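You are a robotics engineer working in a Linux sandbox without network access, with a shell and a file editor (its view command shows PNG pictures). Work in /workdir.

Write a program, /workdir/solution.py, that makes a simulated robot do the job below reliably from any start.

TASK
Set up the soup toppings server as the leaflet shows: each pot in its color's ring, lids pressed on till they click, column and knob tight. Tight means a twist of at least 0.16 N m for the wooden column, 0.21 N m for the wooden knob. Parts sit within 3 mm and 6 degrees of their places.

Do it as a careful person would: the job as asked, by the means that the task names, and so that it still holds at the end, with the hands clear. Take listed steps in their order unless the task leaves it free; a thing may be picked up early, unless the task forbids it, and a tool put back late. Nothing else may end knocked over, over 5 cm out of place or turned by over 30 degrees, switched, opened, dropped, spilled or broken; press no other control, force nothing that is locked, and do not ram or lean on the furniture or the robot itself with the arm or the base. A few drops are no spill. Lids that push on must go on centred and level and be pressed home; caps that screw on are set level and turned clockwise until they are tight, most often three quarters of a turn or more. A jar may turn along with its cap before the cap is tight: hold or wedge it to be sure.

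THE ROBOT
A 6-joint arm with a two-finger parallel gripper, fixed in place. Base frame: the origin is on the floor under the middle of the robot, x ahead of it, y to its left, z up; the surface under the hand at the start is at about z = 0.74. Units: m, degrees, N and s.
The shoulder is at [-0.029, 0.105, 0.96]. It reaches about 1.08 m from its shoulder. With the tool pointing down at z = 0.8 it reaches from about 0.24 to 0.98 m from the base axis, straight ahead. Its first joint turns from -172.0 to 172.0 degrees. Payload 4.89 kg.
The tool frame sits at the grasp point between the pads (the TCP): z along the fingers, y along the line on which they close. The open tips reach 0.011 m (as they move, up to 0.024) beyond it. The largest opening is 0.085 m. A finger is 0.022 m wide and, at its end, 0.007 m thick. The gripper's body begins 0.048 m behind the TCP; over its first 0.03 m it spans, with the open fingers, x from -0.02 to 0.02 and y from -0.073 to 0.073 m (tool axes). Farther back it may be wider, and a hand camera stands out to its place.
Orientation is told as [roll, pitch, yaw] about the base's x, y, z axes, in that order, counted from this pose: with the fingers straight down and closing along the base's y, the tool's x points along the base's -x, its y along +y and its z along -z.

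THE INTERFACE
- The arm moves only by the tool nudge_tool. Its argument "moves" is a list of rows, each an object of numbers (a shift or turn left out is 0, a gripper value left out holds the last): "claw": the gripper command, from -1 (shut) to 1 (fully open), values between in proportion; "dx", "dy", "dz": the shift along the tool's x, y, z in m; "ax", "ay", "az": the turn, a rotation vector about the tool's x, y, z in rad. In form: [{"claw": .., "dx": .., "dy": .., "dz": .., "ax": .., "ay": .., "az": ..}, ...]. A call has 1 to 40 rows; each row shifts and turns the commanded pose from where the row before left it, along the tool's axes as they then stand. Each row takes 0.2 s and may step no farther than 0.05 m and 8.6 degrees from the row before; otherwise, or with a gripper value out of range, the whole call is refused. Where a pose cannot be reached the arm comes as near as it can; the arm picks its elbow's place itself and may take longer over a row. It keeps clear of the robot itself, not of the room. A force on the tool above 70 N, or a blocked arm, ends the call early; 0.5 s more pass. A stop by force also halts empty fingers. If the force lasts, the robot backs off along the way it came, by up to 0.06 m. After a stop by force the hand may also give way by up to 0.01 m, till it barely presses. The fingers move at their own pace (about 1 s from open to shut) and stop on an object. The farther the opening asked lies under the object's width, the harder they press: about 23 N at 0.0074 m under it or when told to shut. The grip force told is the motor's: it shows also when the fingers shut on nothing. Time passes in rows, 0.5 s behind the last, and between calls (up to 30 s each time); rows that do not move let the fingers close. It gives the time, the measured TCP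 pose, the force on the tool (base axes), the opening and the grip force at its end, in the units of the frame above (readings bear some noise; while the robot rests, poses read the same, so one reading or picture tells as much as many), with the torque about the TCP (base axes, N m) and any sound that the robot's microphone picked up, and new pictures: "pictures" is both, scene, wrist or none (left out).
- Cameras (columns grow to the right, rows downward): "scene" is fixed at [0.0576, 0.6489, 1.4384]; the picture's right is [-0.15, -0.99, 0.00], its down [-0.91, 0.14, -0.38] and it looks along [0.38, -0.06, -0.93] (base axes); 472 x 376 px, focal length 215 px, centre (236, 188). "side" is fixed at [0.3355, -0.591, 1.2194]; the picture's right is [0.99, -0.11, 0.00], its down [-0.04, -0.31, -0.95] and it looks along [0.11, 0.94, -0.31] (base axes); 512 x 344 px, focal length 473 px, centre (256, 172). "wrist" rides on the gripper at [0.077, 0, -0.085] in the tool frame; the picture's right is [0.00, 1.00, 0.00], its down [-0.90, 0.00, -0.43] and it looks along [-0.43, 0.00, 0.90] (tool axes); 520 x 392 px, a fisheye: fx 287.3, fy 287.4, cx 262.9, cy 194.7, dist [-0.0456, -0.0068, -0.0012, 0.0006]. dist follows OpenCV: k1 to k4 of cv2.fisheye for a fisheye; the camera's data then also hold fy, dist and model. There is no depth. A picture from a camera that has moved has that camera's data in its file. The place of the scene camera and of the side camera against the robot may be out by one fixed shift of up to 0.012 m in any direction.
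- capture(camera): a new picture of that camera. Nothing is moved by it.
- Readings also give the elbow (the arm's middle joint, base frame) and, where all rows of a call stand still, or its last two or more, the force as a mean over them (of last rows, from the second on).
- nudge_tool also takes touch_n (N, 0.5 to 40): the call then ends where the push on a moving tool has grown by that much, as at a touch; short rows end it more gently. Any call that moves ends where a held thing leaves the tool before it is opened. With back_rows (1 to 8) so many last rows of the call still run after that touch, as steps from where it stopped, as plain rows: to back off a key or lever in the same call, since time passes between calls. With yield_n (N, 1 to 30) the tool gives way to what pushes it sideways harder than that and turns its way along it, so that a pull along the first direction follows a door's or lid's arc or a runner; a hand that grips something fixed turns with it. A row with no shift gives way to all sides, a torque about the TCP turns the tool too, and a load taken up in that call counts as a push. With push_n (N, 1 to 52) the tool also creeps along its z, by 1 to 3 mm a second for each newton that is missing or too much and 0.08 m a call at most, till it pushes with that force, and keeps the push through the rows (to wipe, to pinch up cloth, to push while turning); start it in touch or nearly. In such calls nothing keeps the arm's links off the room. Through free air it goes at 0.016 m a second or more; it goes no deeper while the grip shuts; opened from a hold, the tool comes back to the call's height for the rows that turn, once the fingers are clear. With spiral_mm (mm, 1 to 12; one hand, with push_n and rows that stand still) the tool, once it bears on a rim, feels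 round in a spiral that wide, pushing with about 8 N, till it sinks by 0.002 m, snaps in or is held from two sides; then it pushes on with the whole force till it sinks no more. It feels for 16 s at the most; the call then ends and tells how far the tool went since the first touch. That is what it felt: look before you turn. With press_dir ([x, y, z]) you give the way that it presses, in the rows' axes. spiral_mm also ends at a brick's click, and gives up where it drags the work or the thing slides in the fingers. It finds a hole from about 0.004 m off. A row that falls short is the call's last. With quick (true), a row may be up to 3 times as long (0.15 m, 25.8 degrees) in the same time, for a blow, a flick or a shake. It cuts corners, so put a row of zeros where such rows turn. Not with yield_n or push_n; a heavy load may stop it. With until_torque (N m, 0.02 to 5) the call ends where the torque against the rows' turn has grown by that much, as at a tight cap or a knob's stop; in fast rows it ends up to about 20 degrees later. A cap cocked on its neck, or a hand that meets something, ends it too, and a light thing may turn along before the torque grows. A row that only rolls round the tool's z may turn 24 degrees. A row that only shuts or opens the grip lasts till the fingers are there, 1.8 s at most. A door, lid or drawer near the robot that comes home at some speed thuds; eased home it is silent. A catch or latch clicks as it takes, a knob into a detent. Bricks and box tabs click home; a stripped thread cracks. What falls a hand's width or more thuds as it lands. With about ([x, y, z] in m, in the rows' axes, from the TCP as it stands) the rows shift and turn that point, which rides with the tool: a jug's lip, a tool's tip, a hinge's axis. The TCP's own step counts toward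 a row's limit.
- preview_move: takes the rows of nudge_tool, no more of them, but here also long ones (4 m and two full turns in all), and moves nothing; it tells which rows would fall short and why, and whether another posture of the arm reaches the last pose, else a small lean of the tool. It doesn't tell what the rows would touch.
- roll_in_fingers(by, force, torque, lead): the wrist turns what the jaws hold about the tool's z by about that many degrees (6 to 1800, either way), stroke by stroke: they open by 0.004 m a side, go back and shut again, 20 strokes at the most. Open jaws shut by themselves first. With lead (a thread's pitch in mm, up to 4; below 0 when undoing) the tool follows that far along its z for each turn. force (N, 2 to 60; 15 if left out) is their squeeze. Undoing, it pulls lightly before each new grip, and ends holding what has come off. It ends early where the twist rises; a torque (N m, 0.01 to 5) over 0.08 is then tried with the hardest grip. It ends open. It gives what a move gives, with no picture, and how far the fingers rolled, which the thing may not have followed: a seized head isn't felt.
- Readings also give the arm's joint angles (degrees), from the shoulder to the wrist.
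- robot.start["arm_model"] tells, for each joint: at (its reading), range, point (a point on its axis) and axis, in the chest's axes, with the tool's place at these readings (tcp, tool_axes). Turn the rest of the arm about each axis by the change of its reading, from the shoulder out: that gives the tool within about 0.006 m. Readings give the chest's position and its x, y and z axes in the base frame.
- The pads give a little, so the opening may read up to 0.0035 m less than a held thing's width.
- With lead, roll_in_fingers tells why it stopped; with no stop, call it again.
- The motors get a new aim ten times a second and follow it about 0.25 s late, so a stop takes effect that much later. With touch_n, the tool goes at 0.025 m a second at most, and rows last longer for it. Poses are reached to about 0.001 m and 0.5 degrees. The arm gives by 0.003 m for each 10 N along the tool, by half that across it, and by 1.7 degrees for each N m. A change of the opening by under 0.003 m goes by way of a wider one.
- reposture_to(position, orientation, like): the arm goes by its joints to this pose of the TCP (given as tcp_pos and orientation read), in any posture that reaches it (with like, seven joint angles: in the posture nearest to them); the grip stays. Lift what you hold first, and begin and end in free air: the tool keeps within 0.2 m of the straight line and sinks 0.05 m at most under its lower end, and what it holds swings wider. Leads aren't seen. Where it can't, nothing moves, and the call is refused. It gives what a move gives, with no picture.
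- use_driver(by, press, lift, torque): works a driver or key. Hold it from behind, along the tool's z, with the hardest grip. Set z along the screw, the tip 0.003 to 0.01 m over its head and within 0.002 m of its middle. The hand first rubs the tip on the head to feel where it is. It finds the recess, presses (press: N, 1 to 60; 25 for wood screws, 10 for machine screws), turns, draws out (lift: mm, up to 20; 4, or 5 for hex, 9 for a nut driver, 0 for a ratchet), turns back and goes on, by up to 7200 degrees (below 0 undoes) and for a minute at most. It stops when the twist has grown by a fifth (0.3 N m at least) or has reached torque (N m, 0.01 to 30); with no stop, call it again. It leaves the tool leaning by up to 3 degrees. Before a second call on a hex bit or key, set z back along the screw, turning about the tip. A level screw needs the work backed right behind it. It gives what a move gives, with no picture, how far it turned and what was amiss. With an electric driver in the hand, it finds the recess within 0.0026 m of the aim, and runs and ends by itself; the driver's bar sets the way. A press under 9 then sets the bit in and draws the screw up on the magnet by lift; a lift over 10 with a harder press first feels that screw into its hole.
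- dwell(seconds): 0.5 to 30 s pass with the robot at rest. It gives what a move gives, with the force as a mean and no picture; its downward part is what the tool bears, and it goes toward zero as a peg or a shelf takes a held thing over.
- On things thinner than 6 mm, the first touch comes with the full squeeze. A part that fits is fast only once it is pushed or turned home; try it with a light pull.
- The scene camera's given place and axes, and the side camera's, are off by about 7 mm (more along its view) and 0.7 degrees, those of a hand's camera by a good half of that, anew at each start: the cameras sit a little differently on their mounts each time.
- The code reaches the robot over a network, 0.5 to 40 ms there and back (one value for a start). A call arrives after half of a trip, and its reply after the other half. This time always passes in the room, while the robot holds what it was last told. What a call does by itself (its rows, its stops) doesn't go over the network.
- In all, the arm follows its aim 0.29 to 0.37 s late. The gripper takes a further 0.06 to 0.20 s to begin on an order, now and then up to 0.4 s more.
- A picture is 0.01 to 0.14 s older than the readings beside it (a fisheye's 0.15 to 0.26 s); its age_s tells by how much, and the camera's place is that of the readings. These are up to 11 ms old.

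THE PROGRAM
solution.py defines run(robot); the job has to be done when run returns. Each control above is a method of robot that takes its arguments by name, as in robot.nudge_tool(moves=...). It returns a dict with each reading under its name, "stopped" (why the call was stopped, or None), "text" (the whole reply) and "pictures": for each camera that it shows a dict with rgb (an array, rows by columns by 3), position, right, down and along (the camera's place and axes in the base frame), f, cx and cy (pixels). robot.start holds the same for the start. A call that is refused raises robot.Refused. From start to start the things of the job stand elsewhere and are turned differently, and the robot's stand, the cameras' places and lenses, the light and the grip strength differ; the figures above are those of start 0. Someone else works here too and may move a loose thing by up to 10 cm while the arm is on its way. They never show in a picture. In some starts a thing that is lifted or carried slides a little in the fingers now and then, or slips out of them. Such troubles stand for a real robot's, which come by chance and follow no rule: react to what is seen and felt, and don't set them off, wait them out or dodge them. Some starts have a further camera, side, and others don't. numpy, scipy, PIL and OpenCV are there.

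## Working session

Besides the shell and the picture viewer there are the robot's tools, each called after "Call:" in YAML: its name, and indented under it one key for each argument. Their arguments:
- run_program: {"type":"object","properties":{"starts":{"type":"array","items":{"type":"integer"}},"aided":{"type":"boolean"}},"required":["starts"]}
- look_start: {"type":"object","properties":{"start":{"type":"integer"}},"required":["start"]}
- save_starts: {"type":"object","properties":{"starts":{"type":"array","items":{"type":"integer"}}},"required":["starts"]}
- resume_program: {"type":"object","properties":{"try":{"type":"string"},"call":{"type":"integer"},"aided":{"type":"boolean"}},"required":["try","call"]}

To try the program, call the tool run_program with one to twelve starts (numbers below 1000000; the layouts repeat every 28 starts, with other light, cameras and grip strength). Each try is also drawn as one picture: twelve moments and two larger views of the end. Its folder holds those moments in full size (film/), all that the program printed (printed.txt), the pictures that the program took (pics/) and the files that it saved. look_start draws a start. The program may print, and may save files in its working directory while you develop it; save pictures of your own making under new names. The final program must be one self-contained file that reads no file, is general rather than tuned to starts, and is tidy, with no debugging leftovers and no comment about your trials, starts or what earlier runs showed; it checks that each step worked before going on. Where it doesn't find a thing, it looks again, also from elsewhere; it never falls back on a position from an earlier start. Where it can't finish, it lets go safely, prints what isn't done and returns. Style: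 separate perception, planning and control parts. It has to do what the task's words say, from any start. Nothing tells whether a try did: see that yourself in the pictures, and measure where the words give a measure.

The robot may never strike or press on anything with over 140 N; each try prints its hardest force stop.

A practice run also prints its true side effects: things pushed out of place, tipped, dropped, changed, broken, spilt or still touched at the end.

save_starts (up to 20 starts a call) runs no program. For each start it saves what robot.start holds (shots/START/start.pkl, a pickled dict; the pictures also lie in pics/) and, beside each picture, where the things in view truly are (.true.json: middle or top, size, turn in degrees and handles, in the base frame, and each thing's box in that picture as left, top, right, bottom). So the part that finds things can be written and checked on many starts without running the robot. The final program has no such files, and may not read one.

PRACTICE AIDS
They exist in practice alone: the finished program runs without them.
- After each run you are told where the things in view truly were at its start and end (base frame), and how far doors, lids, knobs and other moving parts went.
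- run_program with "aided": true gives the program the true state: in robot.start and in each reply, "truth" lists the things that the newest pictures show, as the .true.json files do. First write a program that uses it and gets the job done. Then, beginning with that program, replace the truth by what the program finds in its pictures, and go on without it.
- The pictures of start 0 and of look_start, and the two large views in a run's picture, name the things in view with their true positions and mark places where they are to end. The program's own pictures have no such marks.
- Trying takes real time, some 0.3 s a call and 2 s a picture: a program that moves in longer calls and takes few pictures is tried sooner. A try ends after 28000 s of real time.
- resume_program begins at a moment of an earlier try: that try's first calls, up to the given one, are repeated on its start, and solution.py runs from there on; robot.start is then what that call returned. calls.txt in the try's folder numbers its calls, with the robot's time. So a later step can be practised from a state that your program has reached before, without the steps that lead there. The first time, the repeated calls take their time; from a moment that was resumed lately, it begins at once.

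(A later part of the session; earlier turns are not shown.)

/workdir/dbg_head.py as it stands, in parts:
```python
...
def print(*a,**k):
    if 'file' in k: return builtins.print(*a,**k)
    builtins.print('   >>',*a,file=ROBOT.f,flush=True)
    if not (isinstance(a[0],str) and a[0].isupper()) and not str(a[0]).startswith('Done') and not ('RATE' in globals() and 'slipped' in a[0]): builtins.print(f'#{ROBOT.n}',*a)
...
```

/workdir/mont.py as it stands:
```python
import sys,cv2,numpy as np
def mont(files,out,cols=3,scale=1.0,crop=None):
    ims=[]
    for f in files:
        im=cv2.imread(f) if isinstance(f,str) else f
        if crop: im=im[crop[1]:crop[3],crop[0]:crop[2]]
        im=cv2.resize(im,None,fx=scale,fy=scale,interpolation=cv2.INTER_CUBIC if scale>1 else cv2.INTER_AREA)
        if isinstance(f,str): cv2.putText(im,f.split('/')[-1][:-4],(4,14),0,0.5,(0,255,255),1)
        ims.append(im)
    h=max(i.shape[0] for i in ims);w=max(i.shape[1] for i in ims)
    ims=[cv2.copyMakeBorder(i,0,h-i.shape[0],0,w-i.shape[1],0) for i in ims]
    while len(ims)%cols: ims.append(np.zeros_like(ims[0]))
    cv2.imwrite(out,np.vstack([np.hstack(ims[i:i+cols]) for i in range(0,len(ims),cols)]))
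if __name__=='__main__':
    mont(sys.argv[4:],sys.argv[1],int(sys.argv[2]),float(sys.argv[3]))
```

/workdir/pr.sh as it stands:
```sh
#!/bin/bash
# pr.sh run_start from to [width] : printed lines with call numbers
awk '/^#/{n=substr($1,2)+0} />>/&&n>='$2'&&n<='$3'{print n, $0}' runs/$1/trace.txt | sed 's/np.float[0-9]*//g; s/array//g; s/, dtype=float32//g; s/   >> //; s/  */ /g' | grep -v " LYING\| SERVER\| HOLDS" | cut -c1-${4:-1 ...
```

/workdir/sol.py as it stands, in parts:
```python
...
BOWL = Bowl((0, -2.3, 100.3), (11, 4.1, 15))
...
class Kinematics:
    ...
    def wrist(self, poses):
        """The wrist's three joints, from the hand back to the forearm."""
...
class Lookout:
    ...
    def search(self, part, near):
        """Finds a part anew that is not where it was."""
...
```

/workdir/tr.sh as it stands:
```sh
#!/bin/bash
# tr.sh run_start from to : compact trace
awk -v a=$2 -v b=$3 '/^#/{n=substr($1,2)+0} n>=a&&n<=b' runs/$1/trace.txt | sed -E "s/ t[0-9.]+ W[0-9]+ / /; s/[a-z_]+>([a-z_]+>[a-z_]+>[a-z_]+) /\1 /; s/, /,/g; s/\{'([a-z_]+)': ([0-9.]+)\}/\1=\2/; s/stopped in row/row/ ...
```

```bash
cd /workdir; cat t_r1.py; cat dev.py | head -60; cat t_v1.py; ./tr.sh 021_start11 1055 1106 170; ./pr.sh 021_start11 1000 1076
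```

```text
from dev import *
part,views,scene=load('runs/019_start12/d0182_examine.pkl')
st=pickle.load(open('shots/12/start.pkl','rb'))
kin=Kinematics(st); pl=Planner(kin,scene)
p=min(scene.parts,key=lambda q:np.abs(q.pose-part.pose).sum())
seen=examine(p,views,scene) if p.views else examine(dataclasses.replace(p,views=[]),views,scene)
p.pose=seen.pose
tool=frame([0.2876,0.6796,0.7728],Rotation.from_euler('xyz',[0,48.2,-54.4],degrees=True).as_matrix())@POINTING_DOWN
for sock in SOCKET_PLACES:
    seat=scene.server@sock
    g=pl.choose_grip(p,seat,tool)
    print(g.cost, mstr(p.pose@g.tool), mstr(tool))
    hold=inverse(g.tool)
    start=raised(p.pose@g.tool,LIFT); goal=raised(seat@g.turn,0.053)@g.tool
    print('roll',kin.roll(start),kin.roll(goal),'goal z',goal[:3,2],'start z',start[:3,2],place_of(goal))
    r=pl.route(start,goal,0.009,p,hold)
    print('route',None if r is None else [place_of(x) for x in r])
    if r is None:
        print('ends',pl.clearance([start,goal],0.009,p,hold))
        for height in max(start[2, 3], goal[2, 3]) + np.arange(0, 0.36, 0.04):
            first, last = (kin.drawn_in(raised(pose, height - pose[2, 3])) for pose in (start, goal))
            def least(a,b,floor=0):
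                poses=kin.line(a,b,0.012,8.0)
                return round(kin.spare(poses).min(),4),round(pl.clearance(poses,0.009,p,hold,floor).min(),4)
            print(round(height,3),least(start,first),least(first,last,0.045),least(last,goal))
from sol import *
import pickle, json, glob
from mont import mont
R0=np.diag([-1.,1,-1])
def toolpose(r): return frame(r['tcp_pos'],Rotation.from_euler('xyz',r['orientation'],degrees=True).as_matrix()@R0)
def mkview(r,mount=None): return View(r['pictures']['wrist'],toolpose(r),r['gripper_width'],mount)
def overlay(view,items,scale=3,size=None,others=(),centre=None):
    im=cv2.resize(view.rgb[:,:,::-1],None,fx=scale,fy=scale,interpolation=cv2.INTER_CUBIC)
    allp=[]
    for body,pose in items:
        p,_=visible_edges(body,pose,view,others,0.002)
        uv=(view.project(p)+0.5)*scale-0.5; allp.append(uv)
        for u in uv: cv2.circle(im,(int(u[0]*16),int(u[1]*16)),10,(255,255,0),-1,cv2.LINE_AA,4)
    if size:
        allp=np.concatenate(allp)
        c=(allp.min(0)+allp.max(0))/2 if len(allp) else (view.project(place_of(items[0][1]))*scale)
        if centre is not None: c=view.project(np.array(centre,float))*scale
        M=np.float32([[1,0,int(size/2-c[0])],[0,1,int(size/2-c[1])]])
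        im=cv2.warpAffine(im,M,(size,size))
    return im
def fit_dims(make,x0,views,sig,blurs=(2,1.5,1,0.7,0.7),**kw):
    """make(x)->(body,pose). dims through numeric derivative of unfiltered edge points"""
    x=np.array(x0,float);sig=np.array(sig,float)
    for blur in blurs:
        N=np.diag(1/sig**2);data=[]
        body,pose=make(x)
        for v in views:
            p,t=visible_edges(body,pose,v,(),0.0015)
            if len(p)<4: continue
            pr=EdgeProbe(v,p,t,np.ceil(2.5*blur+1),kw.get('contrast',10))
            def allpts(b,po):
                return np.concatenate([apply(po@l,s.edges(apply(inverse(po@l),v.eye),0.0015)[0]) for s,l in b if s.rims or s.sides])
            from scipy.spatial import cKDTree
            J=[]
            for i in range(len(x)):
                y=x.copy();y[i]+=1e-3;q=allpts(*make(y));_,j=cKDTree(q).query(p)
                J.append(np.clip(np.sum((q[j]-p)*pr.gain,1)/1e-3,-10,10))
            data.append((pr,np.array(J).T))
        ch=np.zeros(len(x))
        for _ in range(15):
            A=N.copy();b=-(x-x0)/sig**2
            for pr,J in data:
                t,w=pr.pull(J@ch,blur);A+=(J.T*w)@J/2;b+=(J.T*w)@t/2
            ch=np.linalg.solve(A,b)
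        x=x+ch
    return x,np.sqrt(np.diag(np.linalg.inv(A)))
def truth(s):
    th={}
    for c in ['scene','side','wrist']:
        for t in json.load(open(f'shots/{s%28}/pics/000_{c}.true.json'))['things']: th[(t['name'],tuple(t['centre']))]=t
    return list(th.values())
SURV=[1,2,3,4,5,6,7,8,9,10,11,12,15,16,19,21]
def survey(s,mount=None):
    log=pickle.load(open(glob.glob(f'runs/01[12]_start{s}/log.pkl')[0],'rb'))
    return [mkview(d,mount) for n,k,d in log if d.get('pictures')]
def tpose(t):
    return shift(*t['centre'])@turn('z',t['yaw'])
def tserver(s):
    t=[t for t in truth(s) if 'server' in t['name']][0]
    return shift(*t['centre'][:2],.762)@turn('z',t['yaw'])
from dev import *
def crop(v,pt,s=2,size=440,items=()):
    return overlay(v,items,s,size,centre=pt) if items else cv2.warpAffine(cv2.resize(v.rgb[:,:,::-1],None,fx=s,fy=s,interpolation=cv2.INTER_CUBIC),np.float32([[1,0,size/2-v.project(np.array(pt))[0]*s],[0,1,size/2-v.project(np.array(pt))[1]*s]]),(size,size))
if __name__=='__main__':
    ims=[]
    part,views,scene=load('runs/018_start7/d0278_examine.pkl')
    for v in views: ims.append(crop(v,part.middle,1.6,items=[(part.body,part.pose)]))
    part,hold,view=load('runs/018_start7/d0286_hold.pkl')
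    ims.append(overlay(view,[(part.body,view.tool@hold)],1,440,centre=place_of(view.tool@hold)))
    for r,t in (('018_start10',(0.413,0.648,0.753)),('018_start12',(0.254,0.689,0.753))):
        vs,sc,wo=load(f'runs/{r}/d005*_detect_spoon.pkl')
        for v in vs[:3 if r.endswith('0') else 2]: ims.append(crop(v,t,3))
    mont(ims,'v/v1.png',4)
#1055 aim_at>settle touch_n=5 [0.5637,0.5739,0.8607] [0.3,56.1,174.1] F[0.0,1.0,-0.4] T[0.0,-0.03,0.04] w0.0089 
#1056 bring_in>insert>force seconds=0.8 [0.5637,0.5738,0.8607] [0.3,56.1,174.1] F[0.05,0.18,-0.32] T[0.0,0.04,-0.02] w0.0089 
#1057 insert>sink>slide touch_n=3.0 [0.5644,0.5736,0.8381] [0.3,56.2,174.2] F[0.0,-1.2,-1.3] T[-0.01,-0.05,-0.02] w0.0089 row 14: touch 
#1058 bring_in>insert>force seconds=0.8 [0.5645,0.5735,0.8383] [0.4,56.2,174.2] F[0.16,-0.54,-0.94] T[-0.03,0.0,-0.01] w0.0089 
#1059 bring_in>insert>slide [0.5645,0.5735,0.8383] [0.4,56.2,174.2] F[0.3,-0.5,-1.1] T[-0.02,-0.04,0.01] w0.0089 
#1060 insert>sink>slide touch_n=3.0 [0.5645,0.5733,0.8377] [0.4,56.2,174.2] F[0.0,0.0,-1.9] T[-0.03,-0.03,0.01] w0.0089 row 3: touch 
#1061 bring_in>insert>force seconds=0.8 [0.5645,0.5733,0.838] [0.4,56.1,174.2] F[-0.01,-1.16,-1.07] T[0.0,-0.04,0.01] w0.0089 
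#1062 bring_in>insert>slide [0.5645,0.5733,0.838] [0.4,56.2,174.2] F[0.2,-0.7,-1.6] T[-0.04,-0.05,0.02] w0.0089 
#1063 insert>sink>slide touch_n=3.0 [0.5643,0.5723,0.8355] [0.4,56.1,174.2] F[-0.3,-0.2,-0.8] T[0.01,-0.02,-0.02] w0.0089 row 4: touch 
#1064 bring_in>insert>force seconds=0.8 [0.5647,0.5726,0.8358] [0.3,55.8,173.9] F[-1.88,-1.9,-0.61] T[-0.09,0.03,0.0] w0.0089 
#1065 bring_in>insert>slide [0.5647,0.5726,0.837] [-0.1,55.8,173.7] F[-0.2,-0.2,-0.7] T[-0.05,0.04,-0.01] w0.0089 
#1066 insert>sink>slide touch_n=3.0 [0.5641,0.5717,0.8338] [0.1,55.9,173.8] F[-1.0,-1.2,-2.5] T[-0.07,0.04,-0.05] w0.0089 row 4: touch 
#1067 bring_in>insert>force seconds=0.8 [0.5642,0.5718,0.8349] [0.0,55.8,173.8] F[-0.86,-0.8,-0.99] T[-0.04,0.01,0.0] w0.0089 
#1068 bring_in>insert>slide [0.5641,0.5717,0.8354] [-0.1,55.9,173.7] F[-0.4,0.1,-0.2] T[0.01,-0.02,0.02] w0.0089 
#1069 insert>sink>slide touch_n=3.0 [0.5632,0.5716,0.8322] [0.0,55.9,173.8] F[-1.1,-0.5,0.2] T[-0.02,-0.01,-0.02] w0.0089 row 4: touch 
#1070 bring_in>insert>force seconds=0.8 [0.5633,0.5715,0.8323] [0.0,55.9,173.7] F[-0.71,-0.41,-0.56] T[-0.02,-0.01,0.0] w0.0089 
#1071 bring_in>insert>slide [0.5633,0.5716,0.8335] [-0.1,55.9,173.7] F[-0.7,0.3,-0.3] T[0.01,0.01,0.02] w0.0089 
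#1072 insert>sink>slide touch_n=3.0 [0.5629,0.572,0.8317] [0.1,55.8,173.8] F[-0.9,-2.0,-1.2] T[-0.04,-0.02,0.0] w0.0089 row 4: touch 
#1073 set_in>let_go>set_opening [0.563,0.5718,0.833] [0.1,55.8,173.8] F[0.14,-0.34,-0.36] T[0.02,0.0,-0.01] w0.0157 
#1074 let_go>withdraw [0.5058,0.5785,0.8721] [0.1,55.8,173.8] F[-1.5,-0.4,-0.1] T[0.02,0.0,-0.03] w0.0157 
#1075 look_from>travel [0.5818,0.621,0.9289] [-0.2,17.0,103.4] F[0.3,0.4,-0.1] T[-0.03,0.01,0.0] w0.0851 
#1076 look_at>look_from>view [0.5817,0.621,0.9287] [-0.2,17.0,103.5] F[-0.28,-0.14,0.42] T[0.0,0.03,0.01] w0.0851 PIC 
#1077 look_from>travel [0.5895,0.5866,0.9427] [0.0,-8.1,103.6] F[0.1,-0.3,-0.1] T[-0.04,0.04,-0.01] w0.0851 
#1078 look_at>look_from>view [0.5894,0.5866,0.9427] [0.0,-8.1,103.6] F[0.2,-0.38,-0.2] T[0.01,-0.02,0.0] w0.0851 PIC 
 >> BOWL -32 0.29 [ 0.3 -0.9 0. ]
#1079 look_from>travel [0.6122,0.5748,0.9404] [-0.2,-4.9,2.2] F[0.2,-0.7,0.5] T[0.04,0.02,0.0] w0.0851 
#1080 look_at>look_from>view [0.6122,0.5747,0.9405] [-0.2,-4.9,2.2] F[0.32,0.0,0.03] T[-0.03,0.0,-0.01] w0.0851 PIC 
#1081 look_from>travel [0.5965,0.5922,0.9415] [-0.1,-5.0,77.2] F[-0.7,-0.3,-0.6] T[0.01,0.0,0.02] w0.0851 
#1082 look_at>look_from>view [0.5965,0.5922,0.9414] [-0.1,-4.9,77.1] F[0.0,-0.16,-0.05] T[0.03,-0.03,-0.01] w0.0851 PIC 
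 >> BOWL -30 0.33 [ 1.2 -2.4 0. ]
#1083 look_from>travel [0.5976,0.5767,0.9431] [0.0,-15.1,32.2] F[0.2,0.8,-0.6] T[-0.01,0.01,0.02] w0.0851 
#1084 look_at>look_from>view [0.5977,0.5767,0.9429] [0.0,-15.1,32.2] F[-0.07,-0.02,0.01] T[0.02,-0.01,0.0] w0.0851 PIC 
#1085 look_from>travel [0.5766,0.6019,0.9382] [0.1,4.8,117.2] F[0.6,0.3,-0.4] T[0.0,-0.04,-0.01] w0.0851 
#1086 look_at>look_from>view [0.5767,0.6019,0.9382] [0.1,4.7,117.1] F[0.14,0.09,0.3] T[-0.03,-0.04,0.0] w0.0851 PIC 
 >> BOWL -36 0.32 [ 0.9 -2.4 0. ]
 >> The spoon does not sit right; taking it again.
 >> GRIP spoon seat cost 1.0 pitch 0 open 0.032 turn 0
#1087 look_from>travel [0.582,0.6199,0.9268] [-0.2,17.2,103.8] F[0.3,-0.6,0.4] T[0.01,0.01,0.0] w0.0851 
#1088 look_at>look_from>view [0.5821,0.6199,0.9267] [-0.2,17.2,103.8] F[0.09,-0.04,0.07] T[0.02,0.01,0.02] w0.0851 PIC 
#1089 look_from>travel [0.5897,0.5879,0.9428] [0.0,-8.3,103.4] F[0.0,-0.8,-0.4] T[0.03,0.03,-0.01] w0.0851 
#1090 look_at>look_from>view [0.5897,0.5879,0.9428] [0.0,-8.2,103.4] F[-0.12,0.04,-0.35] T[0.01,0.03,0.0] w0.0851 PIC 
 >> BOWL -32 0.34 [-0.3 -1.5 0. ]
#1091 look_from>travel [0.6117,0.5746,0.9412] [0.1,-5.0,2.1] F[-0.1,0.3,-0.4] T[0.04,-0.03,-0.02] w0.0851 
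#1092 look_at>look_from>view [0.6116,0.5745,0.9412] [0.1,-5.0,2.1] F[-0.22,-0.24,-0.09] T[-0.01,0.01,-0.02] w0.0851 PIC 
#1093 look_from>travel [0.5971,0.5925,0.9409] [-0.2,-4.6,77.1] F[-0.1,-0.1,-0.7] T[0.02,-0.04,-0.01] w0.0851 
#1094 look_at>look_from>view [0.5971,0.5925,0.9408] [-0.2,-4.6,77.0] F[-0.47,0.13,0.07] T[-0.02,-0.01,0.0] w0.0851 PIC 
 >> BOWL -30 0.27 [ 1.2 -2.4 0. ]
#1095 look_from>travel [0.5973,0.5764,0.9433] [0.2,-14.9,32.5] F[-0.9,0.4,-0.4] T[-0.01,0.0,-0.04] w0.0851 
#1096 look_at>look_from>view [0.5973,0.5764,0.9431] [0.2,-14.9,32.6] F[-0.12,0.12,0.01] T[-0.03,0.03,0.0] w0.0851 PIC 
#1097 look_from>travel [0.5781,0.6031,0.937] [0.1,4.7,116.7] F[1.0,-0.1,0.7] T[-0.04,-0.02,0.0] w0.0851 
#1098 look_at>look_from>view [0.5782,0.603,0.937] [0.1,4.7,116.6] F[-0.36,0.17,0.02] T[0.03,0.0,-0.02] w0.0851 PIC 
 >> BOWL -36 0.41 [ 0.9 -2.4 0. ]
 >> GRIP spoon seat cost 0.6 pitch 0 open 0.032 turn 0
#1099 grasp>travel [0.5907,0.5737,0.9144] [-0.4,0.1,98.1] F[-0.7,-0.2,-0.1] T[0.02,0.01,0.01] w0.0321 
#1100 take>grasp touch_n=3 [0.5912,0.5735,0.8485] [0.1,0.3,97.6] F[-0.1,-0.8,0.1] T[0.01,0.02,-0.02] w0.0321 
#1101 grasp>settle touch_n=4 [0.5914,0.5734,0.8441] [0.2,-0.3,97.6] F[0.0,0.7,0.0] T[-0.02,-0.03,0.02] w0.0321 
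#1102 take>grasp>set_opening [0.5857,0.5728,0.8442] [1.9,-0.1,97.7] F[-8.73,-1.76,2.06] T[-0.14,0.77,-0.01] w0.013 
#1103 take>grasp>set_opening [0.5835,0.5725,0.8446] [3.0,0.0,97.7] F[-0.23,-0.01,0.1] T[-0.01,0.0,-0.02] w0.0319 
#1104 take>grasp [0.5936,0.5737,0.9128] [-3.1,-0.3,97.7] F[-0.6,-0.7,0.6] T[0.02,-0.01,-0.01] w0.0319 
 >> GRIP spoon seat cost 7.7 pitch 32 open 0.032 turn 0
#1105 look_from>travel [0.582,0.6192,0.9285] [0.2,17.0,97.7] F[0.3,0.5,0.0] T[0.02,0.02,-0.01] w0.0851 
#1106 look_at>look_from>view [0.5822,0.6193,0.9286] [0.2,16.9,97.7] F[-0.08,-0.14,-0.31] T[0.03,0.01,-0.03] w0.0851 PIC 
```

```bash
cd /workdir; ./tr.sh 021_start11 1020 1055 170 | grep -v "look_at\|look_from>travel"; ls runs/021_start11/pics | tail -150 | head -20; ls runs/021_start11/pics | grep -c .; python3 - <<'E'
from mont import mont
import cv2,glob
fs=sorted(glob.glob('runs/021_start11/pics/*wrist.png'))
print(fs[-70:-40])
E
```

```text
#1020 aim_at>settle>slide touch_n=5 [0.5693,0.5783,0.8614] [0.5,55.8,174.3] F[-1.0,-0.4,0.2] T[0.0,0.02,0.0] w0.0089 
#1021 bring_in>insert>force seconds=0.8 [0.5693,0.5783,0.8614] [0.5,55.8,174.3] F[-0.14,-0.24,-0.53] T[-0.01,0.02,-0.01] w0.0089 
#1022 insert>sink>slide touch_n=3.0 [0.5683,0.5778,0.8583] [0.4,56.0,174.1] F[-0.4,-0.6,0.8] T[0.0,0.01,0.0] w0.0089 row 5: touch 
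#1023 aim_at>settle touch_n=5 [0.5675,0.5742,0.8615] [-0.5,55.8,173.4] F[0.3,0.3,-0.8] T[-0.01,-0.02,0.02] w0.0089 
#1024 aim_at>settle>slide touch_n=5 [0.5677,0.5731,0.8615] [-0.5,55.8,173.4] F[-0.7,-0.5,-0.3] T[-0.02,0.0,0.0] w0.0089 
#1025 aim_at>settle>slide touch_n=5 [0.5669,0.573,0.8614] [-0.5,55.8,173.4] F[-0.2,-0.1,-0.5] T[-0.01,0.0,0.02] w0.0089 
#1026 aim_at>settle>slide touch_n=5 [0.5674,0.5743,0.8609] [-0.4,55.8,173.5] F[0.2,0.3,-0.9] T[0.05,0.02,-0.04] w0.0089 
#1027 aim_at>settle>slide touch_n=5 [0.5665,0.574,0.8612] [-0.5,55.8,173.4] F[0.0,0.7,-0.3] T[0.02,-0.01,0.0] w0.0089 
#1028 aim_at>settle>slide touch_n=5 [0.5665,0.574,0.8611] [-0.4,55.8,173.5] F[-0.3,0.1,-0.2] T[0.04,-0.01,0.02] w0.0089 
#1029 aim_at>settle>slide touch_n=5 [0.5664,0.574,0.8621] [-0.4,55.8,173.5] F[0.2,0.4,-1.0] T[0.01,-0.03,0.01] w0.0089 
#1030 bring_in>insert>force seconds=0.8 [0.5664,0.574,0.862] [-0.4,55.8,173.5] F[-0.08,0.26,-0.37] T[-0.01,0.04,0.0] w0.0089 
#1031 insert>sink>slide touch_n=3.0 [0.5668,0.5737,0.8585] [-0.5,55.8,173.4] F[-0.6,-0.2,-0.9] T[0.03,-0.05,0.01] w0.0089 row 4: touch 
#1032 aim_at>settle touch_n=5 [0.5675,0.578,0.862] [0.3,56.0,174.1] F[0.3,0.9,-0.9] T[0.0,0.01,-0.03] w0.0089 
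#1033 aim_at>settle>slide touch_n=5 [0.5681,0.5772,0.8611] [0.3,56.0,174.1] F[0.4,0.0,-0.4] T[0.02,0.04,-0.02] w0.0089 
#1034 aim_at>settle>slide touch_n=5 [0.5664,0.5778,0.861] [0.3,56.0,174.1] F[-0.4,-0.1,0.0] T[0.0,0.02,-0.01] w0.0089 
#1035 aim_at>settle>slide touch_n=5 [0.5665,0.5778,0.8609] [0.3,56.0,174.1] F[0.0,0.3,0.2] T[0.02,0.01,0.0] w0.0089 
#1036 bring_in>insert>force seconds=0.8 [0.5665,0.5778,0.861] [0.3,56.0,174.1] F[-0.11,0.05,-0.46] T[-0.03,0.05,-0.02] w0.0089 
#1037 insert>sink>slide touch_n=3.0 [0.5666,0.5778,0.8583] [0.3,56.1,174.1] F[0.6,0.2,1.4] T[0.01,-0.02,0.03] w0.0089 row 5: touch 
#1038 aim_at>settle touch_n=5 [0.5699,0.5731,0.8614] [0.3,56.1,173.6] F[0.4,0.6,-1.2] T[0.0,-0.01,0.0] w0.0089 
#1039 aim_at>settle>slide touch_n=5 [0.5687,0.5739,0.8613] [0.3,56.1,173.6] F[0.5,0.6,-0.5] T[-0.01,0.01,-0.03] w0.0089 
#1040 aim_at>settle>slide touch_n=5 [0.5687,0.5739,0.8613] [0.3,56.1,173.6] F[-0.1,0.5,-1.9] T[0.0,0.0,-0.06] w0.0089 
#1041 aim_at>settle>slide touch_n=5 [0.5683,0.575,0.8612] [0.3,56.1,173.6] F[0.0,0.1,-1.0] T[-0.03,-0.01,-0.01] w0.0089 
#1042 aim_at>settle>slide touch_n=5 [0.5697,0.5742,0.861] [0.3,56.1,173.6] F[-0.4,-0.1,0.1] T[0.0,0.02,0.01] w0.0089 
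#1043 aim_at>settle>slide touch_n=5 [0.5688,0.5742,0.8607] [0.3,56.1,173.6] F[-0.3,0.1,0.2] T[-0.02,0.0,0.05] w0.0089 
#1044 bring_in>insert>force seconds=0.8 [0.5688,0.5742,0.8608] [0.3,56.1,173.6] F[0.13,0.14,-0.07] T[0.03,0.0,-0.02] w0.0089 
#1045 insert>sink>slide touch_n=3.0 [0.5688,0.5739,0.8582] [0.2,56.1,173.6] F[-0.6,-0.1,0.7] T[0.03,-0.05,0.02] w0.0089 row 5: touch 
#1046 aim_at>settle touch_n=5 [0.5719,0.578,0.8612] [-0.6,55.9,173.4] F[-0.2,-0.2,-0.2] T[0.0,0.02,-0.01] w0.0089 
#1047 aim_at>settle>slide touch_n=5 [0.5718,0.578,0.8611] [-0.6,55.9,173.4] F[-0.5,-0.5,0.3] T[-0.02,0.04,0.02] w0.0089 
#1048 aim_at>settle>slide touch_n=5 [0.5718,0.578,0.8611] [-0.6,55.9,173.4] F[-0.4,0.4,-0.7] T[-0.03,0.02,-0.02] w0.0089 
#1049 aim_at>settle>slide touch_n=5 [0.5718,0.578,0.8611] [-0.6,55.9,173.4] F[-0.9,0.3,0.3] T[-0.01,0.0,0.01] w0.0089 
#1050 aim_at>settle>slide touch_n=5 [0.571,0.5769,0.8619] [-0.6,55.9,173.4] F[-1.2,0.0,-0.8] T[-0.02,0.02,0.01] w0.0089 
#1051 aim_at>settle>slide touch_n=5 [0.571,0.577,0.8618] [-0.6,55.9,173.4] F[-0.6,0.9,-1.2] T[0.02,0.0,-0.02] w0.0089 
#1052 aim_at>settle>slide touch_n=5 [0.5722,0.5772,0.8618] [-0.6,55.9,173.4] F[-0.1,-0.2,-0.1] T[-0.03,-0.01,0.0] w0.0089 
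#1053 bring_in>insert>force seconds=0.8 [0.5721,0.5771,0.8618] [-0.6,55.9,173.4] F[0.05,-0.27,-0.45] T[-0.02,0.02,-0.02] w0.0089 
#1054 insert>sink>slide touch_n=3.0 [0.5722,0.5775,0.8583] [-0.5,56.0,173.4] F[-0.6,-0.9,0.1] T[0.02,-0.04,0.01] w0.0089 row 5: touch 
#1055 aim_at>settle touch_n=5 [0.5637,0.5739,0.8607] [0.3,56.1,174.1] F[0.0,1.0,-0.4] T[0.0,-0.03,0.04] w0.0089 
682_wrist.json
682_wrist.png
690_wrist.json
690_wrist.png
700_wrist.json
700_wrist.png
702_wrist.json
702_wrist.png
712_wrist.json
712_wrist.png
714_wrist.json
714_wrist.png
716_wrist.json
716_wrist.png
718_wrist.json
718_wrist.png
720_wrist.json
720_wrist.png
722_wrist.json
722_wrist.png
720
['runs/021_start11/pics/714_wrist.png', 'runs/021_start11/pics/716_wrist.png', 'runs/021_start11/pics/718_wrist.png', 'runs/021_start11/pics/720_wrist.png', 'runs/021_start11/pics/722_wrist.png', 'runs/021_start11/pics/724_wrist.png', 'runs/021_start11/pics/726_wrist.png', 'runs/021_start11/pics/729_wrist.png', 'runs/021_start11/pics/731_wrist.png', 'runs/021_start11/pics/739_wrist.png', 'runs/021_start11/pics/748_wrist.png', 'runs/021_start11/pics/750_wrist.png', 'runs/021_start11/pics/758_wrist.png', 'runs/021_start11/pics/771_wrist.png', 'runs/021_start11/pics/774_wrist.png', 'runs/021_start11/pics/784_wrist.png', 'runs/021_start11/pics/786_wrist.png', 'runs/021_start11/pics/788_wrist.png', 'runs/021_start11/pics/790_wrist.png', 'runs/021_start11/pics/792_wrist.png', 'runs/021_start11/pics/794_wrist.png', 'runs/021_start11/pics/796_wrist.png', 'runs/021_start11/pics/798_wrist.png', 'runs/021_start11/pics/800_wrist.png', 'runs/021_start11/pics/802_wrist.png', 'runs/021_start11/pics/805_wrist.png', 'runs/021_start11/pics/807_wrist.png', 'runs/021_start11/pics/815_wrist.png', 'runs/021_start11/pics/827_wrist.png',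 'runs/021_start11/pics/829_wrist.png']
```

```bash
cd /workdir; ./pr.sh 021_start11 930 1000; ./tr.sh 021_start11 965 1000 170 | grep -v "look_from>travel\|slide touch_n=5"; python3 - <<'E'
from mont import mont
import cv2,glob,os
fs=sorted(glob.glob('runs/021_start11/pics/*wrist.png'),key=lambda f:int(os.path.basename(f).split('_')[0]))
sel=[f for f in fs if 965<=int(os.path.basename(f).split('_')[0])<=1086]
print([os.path.basename(f)[:4] for f in sel])
mont([cv2.imread(f) for f in sel[-8:-2]],'v/v1.png',3)
E
```

```text
934 WHERE dish ['[0.671 0.466 0.753] t0 m0.69']
938 EXAMINE dish [0.6707 0.4659 0.7421] [-0.2 -0. -2.3] t0 m0.52
938 GRIP dish seat cost 7.2 pitch 38 open 0.016 turn 50
942 EXAMINE dish [0.6705 0.4659 0.7398] [ 0.7 0.5 48.6] t180 m0.40
942 GRIP dish seat None
942 GRIP dish stand None
942 GRIP dish stand None
942 GRIP dish lay None
942 GRIP dish lay None
942 Gave up: the dish cannot be gripped where it is
944 Done: stack.
944 GRIP spoon seat cost 0.6 pitch 0 open 0.032 turn 0
948 EXAMINE spoon [0.4458 0.7076 0.7479] [-0.4 -0.1 -0. ] t0 m0.50
948 INBOWL 0.69
948 GRIP spoon seat cost 0.4 pitch 0 open 0.032 turn 0
954 Dropped spoon 5/8 r=0.10
954 The spoon slipped out of the fingers; looking for it.
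960 BOWL 14 0.19 [-0.3 -2.4 0. ]
964 BOWL -170 0.14 [1.2 2.4 0. ]
968 BOWL 14 0.25 [0.3 1.5 0. ]
980 WHERE spoon ['[0.618 0.639 0.746] t89 m0.52', '[0.805 0.545 0.791] t44 m0.30']
986 EXAMINE spoon [0.5886 0.6885 0.7451] [ 0.6 1.1 -0.8] t89 m0.43
986 INBOWL 0.61
986 GRIP spoon seat cost 25.3 pitch 56 open 0.032 turn 150
992 EXAMINE spoon [0.5898 0.6902 0.7406] [-0.5 -0.8 3.7] t89 m0.37
992 INBOWL 0.65
992 GRIP spoon seat cost 25.0 pitch 56 open 0.032 turn 150
#966 look_at>look_from>view [0.5939,0.574,0.9428] [0.0,-15.0,32.5] F[0.14,-0.03,0.36] T[0.01,-0.03,-0.02] w0.0847 PIC 
#968 look_at>look_from>view [0.5731,0.6008,0.9371] [-0.4,4.8,116.6] F[0.08,0.09,0.05] T[0.04,0.04,-0.02] w0.0847 PIC 
 >> BOWL 14 0.25 [0.3 1.5 0. ]
#970 look_at>look_from>view [0.5422,0.6421,0.9787] [-0.1,-5.3,-68.9] F[-0.12,-0.25,0.02] T[0.04,0.0,0.03] w0.0847 PIC 
#972 look_at>look_from>view [0.507,0.614,0.9774] [0.1,-7.8,-9.3] F[0.1,0.0,0.17] T[0.01,0.03,-0.01] w0.0847 PIC 
#974 look_at>look_from>view [0.535,0.5811,1.0204] [0.0,-0.1,50.6] F[0.2,0.11,0.05] T[0.01,0.0,0.02] w0.0847 PIC 
#976 look_at>look_from>view [0.5143,0.5556,0.9715] [-0.1,-11.7,50.6] F[0.24,0.03,-0.28] T[0.0,-0.01,0.01] w0.0847 PIC 
#978 look_at>look_from>view [0.5738,0.5595,0.9783] [0.1,-8.0,110.7] F[0.53,-0.19,0.03] T[0.04,0.0,0.0] w0.0847 PIC 
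#980 look_at>look_from>view [0.5929,0.599,0.9797] [-0.4,-5.0,170.9] F[-0.23,0.2,-0.06] T[0.01,-0.02,-0.01] w0.0847 PIC 
 >> LYING [(array([0.619,0.639],dtype=float32),np.float64(0.51)),(array([0.822,0.532],dtype=float32),np.float64(0.4)),(array([0.599,0.594],dtype=float32),np.float64(0.39)
 >> WHERE spoon ['[0.618 0.639 0.746] t89 m0.52','[0.805 0.545 0.791] t44 m0.30']
#982 look_at>look_from>view [0.624,0.638,0.8447] [0.4,-14.8,161.2] F[-0.29,0.05,0.14] T[-0.01,-0.04,0.02] w0.0847 PIC 
#984 look_at>look_from>view [0.6161,0.6437,0.8435] [0.1,-14.6,-59.1] F[0.19,0.18,-0.35] T[-0.01,0.04,0.04] w0.0847 PIC 
#986 look_at>look_from>view [0.6172,0.6335,0.8438] [-0.1,-14.8,81.3] F[-0.1,-0.16,-0.22] T[-0.01,0.01,0.01] w0.0847 PIC 
 >> EXAMINE spoon [0.5886 0.6885 0.7451] [ 0.6 1.1 -0.8] t89 m0.43
 >> INBOWL 0.61
 >> GRIP spoon seat cost 25.3 pitch 56 open 0.032 turn 150
#988 look_at>look_from>view [0.6243,0.6389,0.8431] [-0.1,-15.0,160.6] F[0.09,-0.02,0.03] T[0.02,-0.02,-0.01] w0.0847 PIC 
#990 look_at>look_from>view [0.6157,0.6454,0.8416] [0.1,-15.3,-59.6] F[0.13,-0.07,0.16] T[0.0,0.0,0.0] w0.0847 PIC 
#992 look_at>look_from>view [0.6179,0.6357,0.8419] [0.1,-15.0,80.4] F[-0.27,-0.14,0.32] T[-0.01,0.01,0.03] w0.0847 PIC 
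 >> EXAMINE spoon [0.5898 0.6902 0.7406] [-0.5 -0.8 3.7] t89 m0.37
 >> INBOWL 0.65
 >> GRIP spoon seat cost 25.0 pitch 56 open 0.032 turn 150
#993 grasp>travel [0.6397,0.6042,0.8291] [0.1,-28.7,120.0] F[0.4,0.7,0.2] T[0.03,0.02,0.02] w0.032 
#994 take>grasp touch_n=3 [0.6244,0.6322,0.772] [0.1,-28.6,120.0] F[-0.3,0.9,0.8] T[0.0,0.02,0.0] w0.032 
#995 grasp>settle touch_n=4 [0.6244,0.6332,0.7672] [0.1,-28.6,119.9] F[0.6,-0.4,-0.7] T[-0.01,0.01,0.0] w0.032 
#996 grasp>settle>slide touch_n=4 [0.623,0.6328,0.767] [0.1,-28.6,119.9] F[0.4,0.2,0.2] T[-0.01,0.02,0.0] w0.032 
#997 take>grasp>slide touch_n=2 [0.623,0.6326,0.7657] [0.1,-28.6,120.0] F[1.2,0.6,0.6] T[0.0,0.0,-0.02] w0.032 row 4: touch 
#998 take>grasp>slide [0.6228,0.6327,0.7666] [0.1,-28.6,119.9] F[0.7,0.9,-1.0] T[0.01,-0.01,0.02] w0.032 
#999 take>grasp>set_opening [0.6227,0.6326,0.7667] [-0.4,-28.5,120.2] F[-0.23,-0.16,0.32] T[0.01,-0.02,-0.01] w0.0089 
#1000 pick_up>take [0.6222,0.6324,0.8025] [0.0,-28.6,120.0] F[0.7,0.0,-0.1] T[-0.03,-0.01,0.0] w0.0089 
['966_', '968_', '970_', '972_', '974_', '979_', '981_', '984_', '986_', '988_', '990_', '992_', '994_', '996_', '998_', '1001', '1003', '1007', '1009', '1019', '1021', '1023', '1025', '1027', '1029', '1031', '1033', '1035', '1037', '1039', '1041', '1043', '1046', '1048', '1050', '1052', '1054', '1065']
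```

View /workdir/v/v1.png

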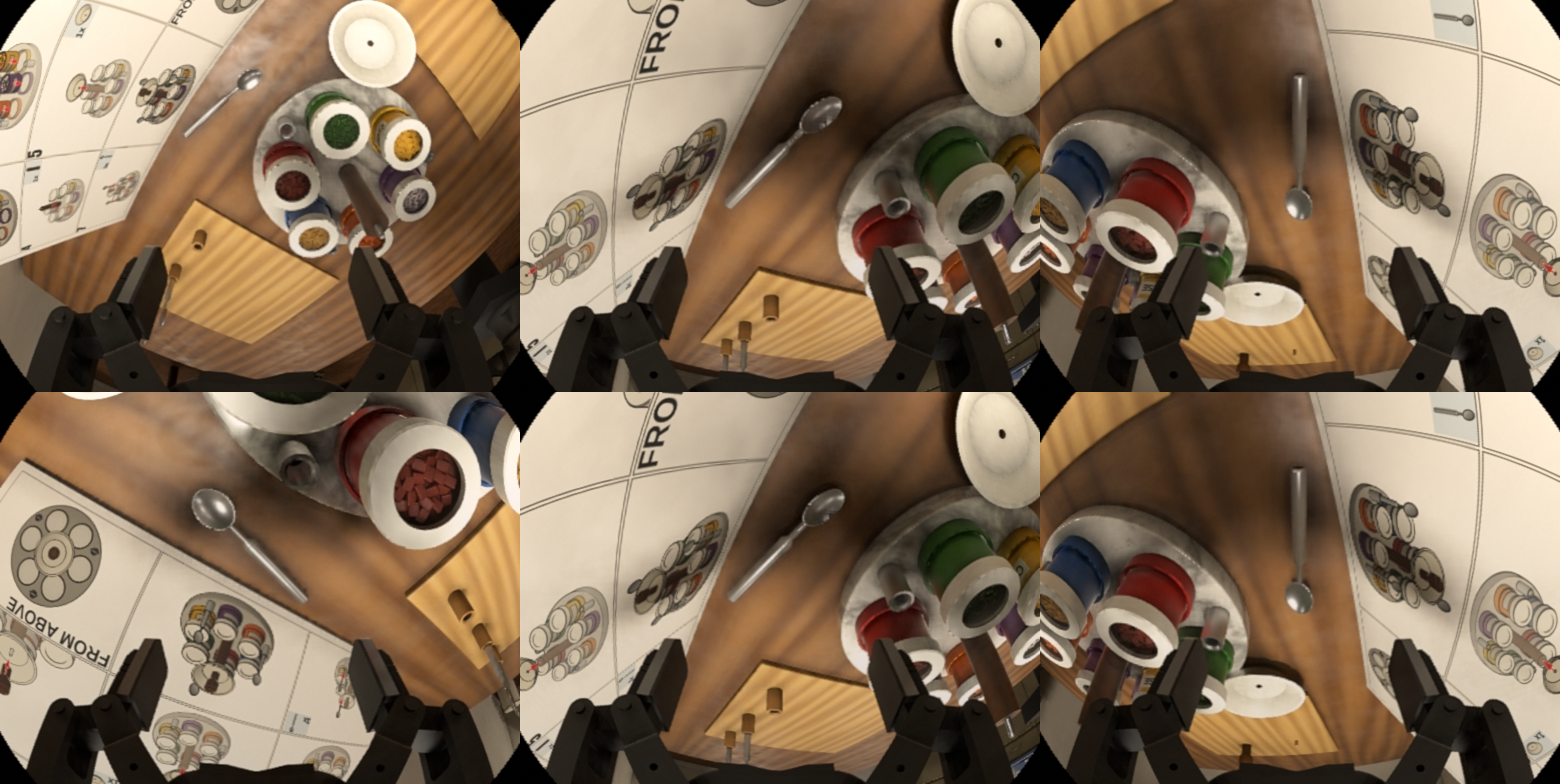

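```bash
cd /workdir; cat > pc.py <<'E'
"""pc.py run_start call call ... : montage of the pictures taken at these calls"""
import sys,cv2,glob,os,re
from mont import mont
def pics(run):
    fs=sorted(glob.glob(f'runs/{run}/pics/*wrist.png'),key=lambda f:int(os.path.basename(f).split('_')[0]))
    calls=[int(l[1:].split()[0]) for l in open(f'runs/{run}/trace.txt') if l.startswith('#') and ' PIC' in l]
    return dict(zip(calls[::-1],fs[::-1]))
if __name__=='__main__':
    m=pics(sys.argv[1]); ims=[]
    for c in map(int,sys.argv[2:]):
        k=min(m,key=lambda x:abs(x-c)); im=cv2.imread(m[k]); cv2.putText(im,str(k),(5,20),0,0.6,(0,255,255),2); ims.append(im)
    mont(ims,'v/v1.png',3)
E
./tr.sh 021_start11 1000 1012 170; python3 pc.py 021_start11 1004 1076 1078 1080 1082 1086
```

```text
#1000 pick_up>take [0.6222,0.6324,0.8025] [0.0,-28.6,120.0] F[0.7,0.0,-0.1] T[-0.03,-0.01,0.0] w0.0089 
#1001 look_from>travel [0.6239,0.6327,0.8839] [0.0,-28.6,120.0] F[0.8,-0.4,-0.5] T[-0.01,-0.01,-0.03] w0.0089 
#1002 look_from>travel [0.5664,0.5746,0.8833] [0.2,56.2,174.0] F[-0.3,-0.5,0.1] T[-0.04,0.03,-0.02] w0.0089 
#1003 hover>look_from>view [0.5665,0.5746,0.8833] [0.1,56.1,174.0] F[-0.19,-0.19,-0.14] T[0.0,0.02,0.01] w0.0089 PIC 
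 >> SERVER [-0.1 0.1 0. ] 0.02 0.48
#1004 aim_at>settle touch_n=5 [0.5684,0.5761,0.8605] [0.2,56.1,174.0] F[0.2,-0.1,0.2] T[0.01,0.06,0.0] w0.0089 
#1005 aim_at>settle>slide touch_n=5 [0.5684,0.5761,0.8607] [0.1,56.1,174.0] F[-0.7,0.0,0.1] T[0.02,0.0,0.06] w0.0089 
#1006 aim_at>settle>slide touch_n=5 [0.5676,0.5758,0.8617] [0.1,56.1,174.0] F[-0.6,-0.4,-0.3] T[0.03,0.03,-0.02] w0.0089 
#1007 bring_in>insert>force seconds=0.8 [0.5676,0.5758,0.8617] [0.2,56.1,174.0] F[0.07,0.27,-0.36] T[0.02,-0.01,-0.01] w0.0089 
#1008 insert>sink>slide touch_n=3.0 [0.5673,0.5762,0.8583] [0.1,56.2,173.9] F[0.1,-0.2,1.6] T[-0.02,-0.08,-0.02] w0.0089 row 5: touch 
#1009 aim_at>settle touch_n=5 [0.5699,0.576,0.8612] [-0.7,56.0,172.8] F[0.0,-0.4,-0.6] T[0.01,0.02,-0.01] w0.0089 
#1010 aim_at>settle>slide touch_n=5 [0.5701,0.575,0.8611] [-0.7,56.0,172.8] F[0.6,0.7,0.2] T[-0.03,0.01,-0.01] w0.0089 
#1011 aim_at>settle>slide touch_n=5 [0.5701,0.5751,0.8612] [-0.7,56.0,172.8] F[0.0,-0.2,-1.2] T[-0.03,0.0,-0.01] w0.0089 
#1012 bring_in>insert>force seconds=0.8 [0.5701,0.5751,0.8612] [-0.7,56.0,172.8] F[0.07,0.05,-0.3] T[-0.02,0.04,0.02] w0.0089 
```

View /workdir/v/v1.png

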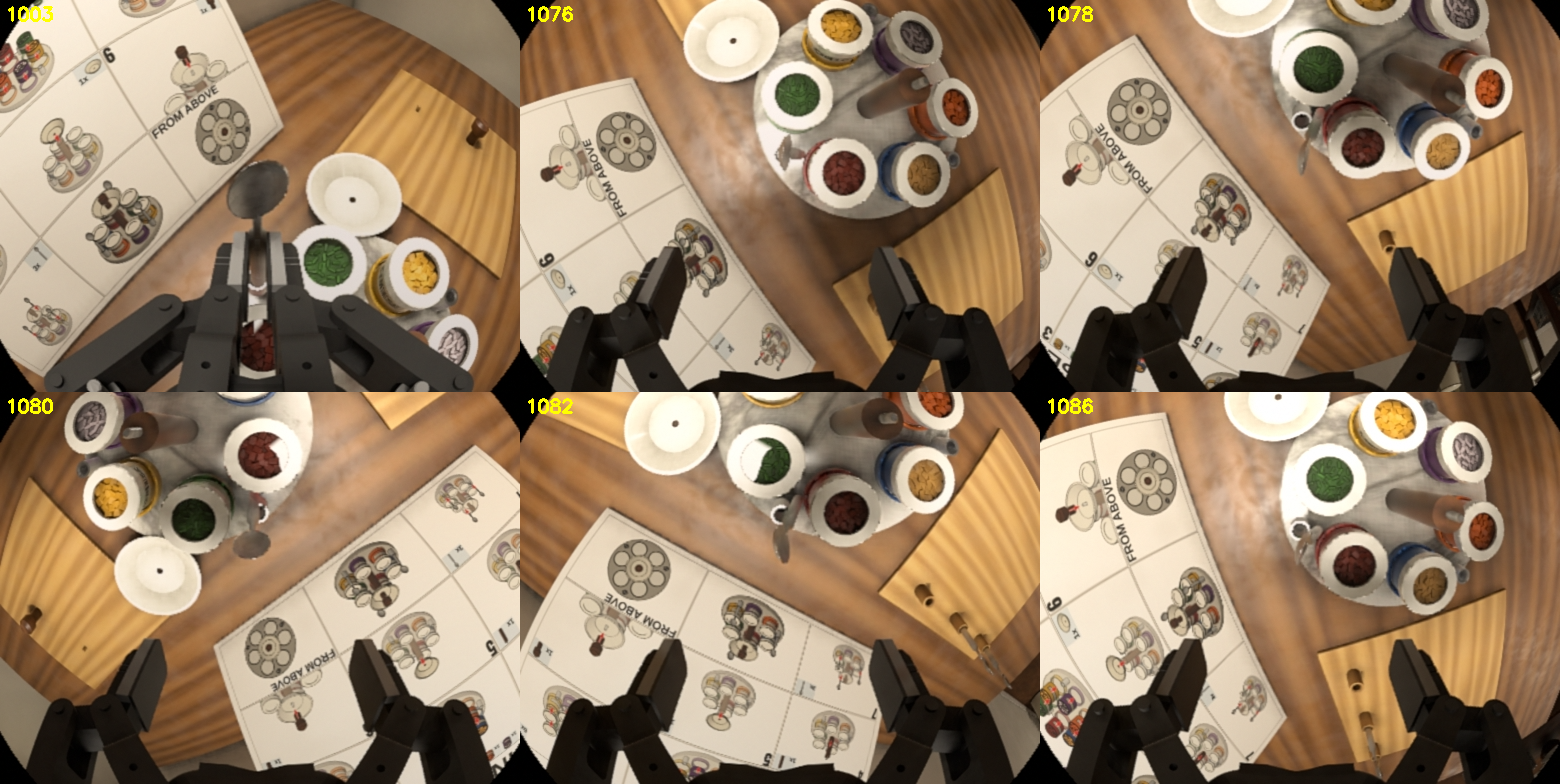

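```bash
cd /workdir; cat > t_s1.py <<'E'
import glob,re,sys
for f in sorted(glob.glob(sys.argv[1]+'/trace.txt')):
    L=open(f).read().split('\n'); grip=None; out=[]; n=0
    for l in L:
        if l.startswith('#'): n=int(l[1:].split()[0])
        m=re.search(r'GRIP (\w+).* (seat|stand|lay) cost ([\d.]+) pitch (\d+)',l)
        if m: grip=(m.group(1),m.group(2),m.group(4)); 
        m=re.search(r'EXAMINE spoon.* (P?) t(\d+)',l)
        if m: ex=m.group(1)+m.group(2)
        if 'hover>look_from>view' in l and grip and grip[0]=='spoon' and grip[1]!='lay':
            cur=[n,grip[1],grip[2],ex,0,0,'']; out.append(cur)
        if out and grip and grip[0]=='spoon':
            if 'insert>sink' in l:
                cur[5]+=1
            if re.search(r'insert>aim_at>settle>move|aim_at>settle>move ',l): cur[4]+=1
            m=re.search(r'>> BOWL (\S+) (\S+)',l)
            if m and len(cur[6])<20: cur[6]+=f' {m.group(1)}/{m.group(2)}'
    for c in out:
        if c[3]!='0' : print(f.split('/')[1],*c)
E
python3 t_s1.py "runs/0[12][0189]_*"
```

```text
Traceback (most recent call last):
  File "/workdir/t_s1.py", line 11, in <module>
    cur=[n,grip[1],grip[2],ex,0,0,'']; out.append(cur)
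                           ^^
NameError: name 'ex' is not defined. Did you mean: 'hex'?
```

```bash
cd /workdir; sed -i "s/grip=None; out=\[\]/grip=None; ex='0'; out=[]/" t_s1.py; python3 t_s1.py "runs/0[12][0189]_*"
```

```text
021_start11 1003 seat 56 89 9 14  -32/0.29 -30/0.33 -36/0.32
021_start13 1118 seat 48 77 13 13  28/0.29 132/0.3 82/0.33
021_start13 1265 seat 32 P49 1 1  -176/0.35 178/0.52
021_start15 821 seat 32 91 2 1  110/0.42 120/0.25 -154/0.23
021_start15 934 seat 48 89 0 0 
021_start15 950 seat 48 89 1 1 
021_start16 777 seat 48 91 0 0 
021_start16 795 seat 48 91 0 0 
021_start16 813 seat 48 91 0 0 
021_start16 829 seat 48 91 13 13  -78/0.23 106/0.24 106/0.2
021_start16 983 seat 56 97 13 13 
021_start16 1065 seat 56 97 12 18  86/0.51
021_start16 1207 seat 40 90 13 13 
021_start16 1279 seat 40 90 1 1  176/0.49
021_start19 679 seat 64 93 1 1  98/0.6
021_start7 882 seat 48 90 1 1  -4/0.46
021_start8 998 seat 40 83 1 1  6/0.36 6/0.52
```

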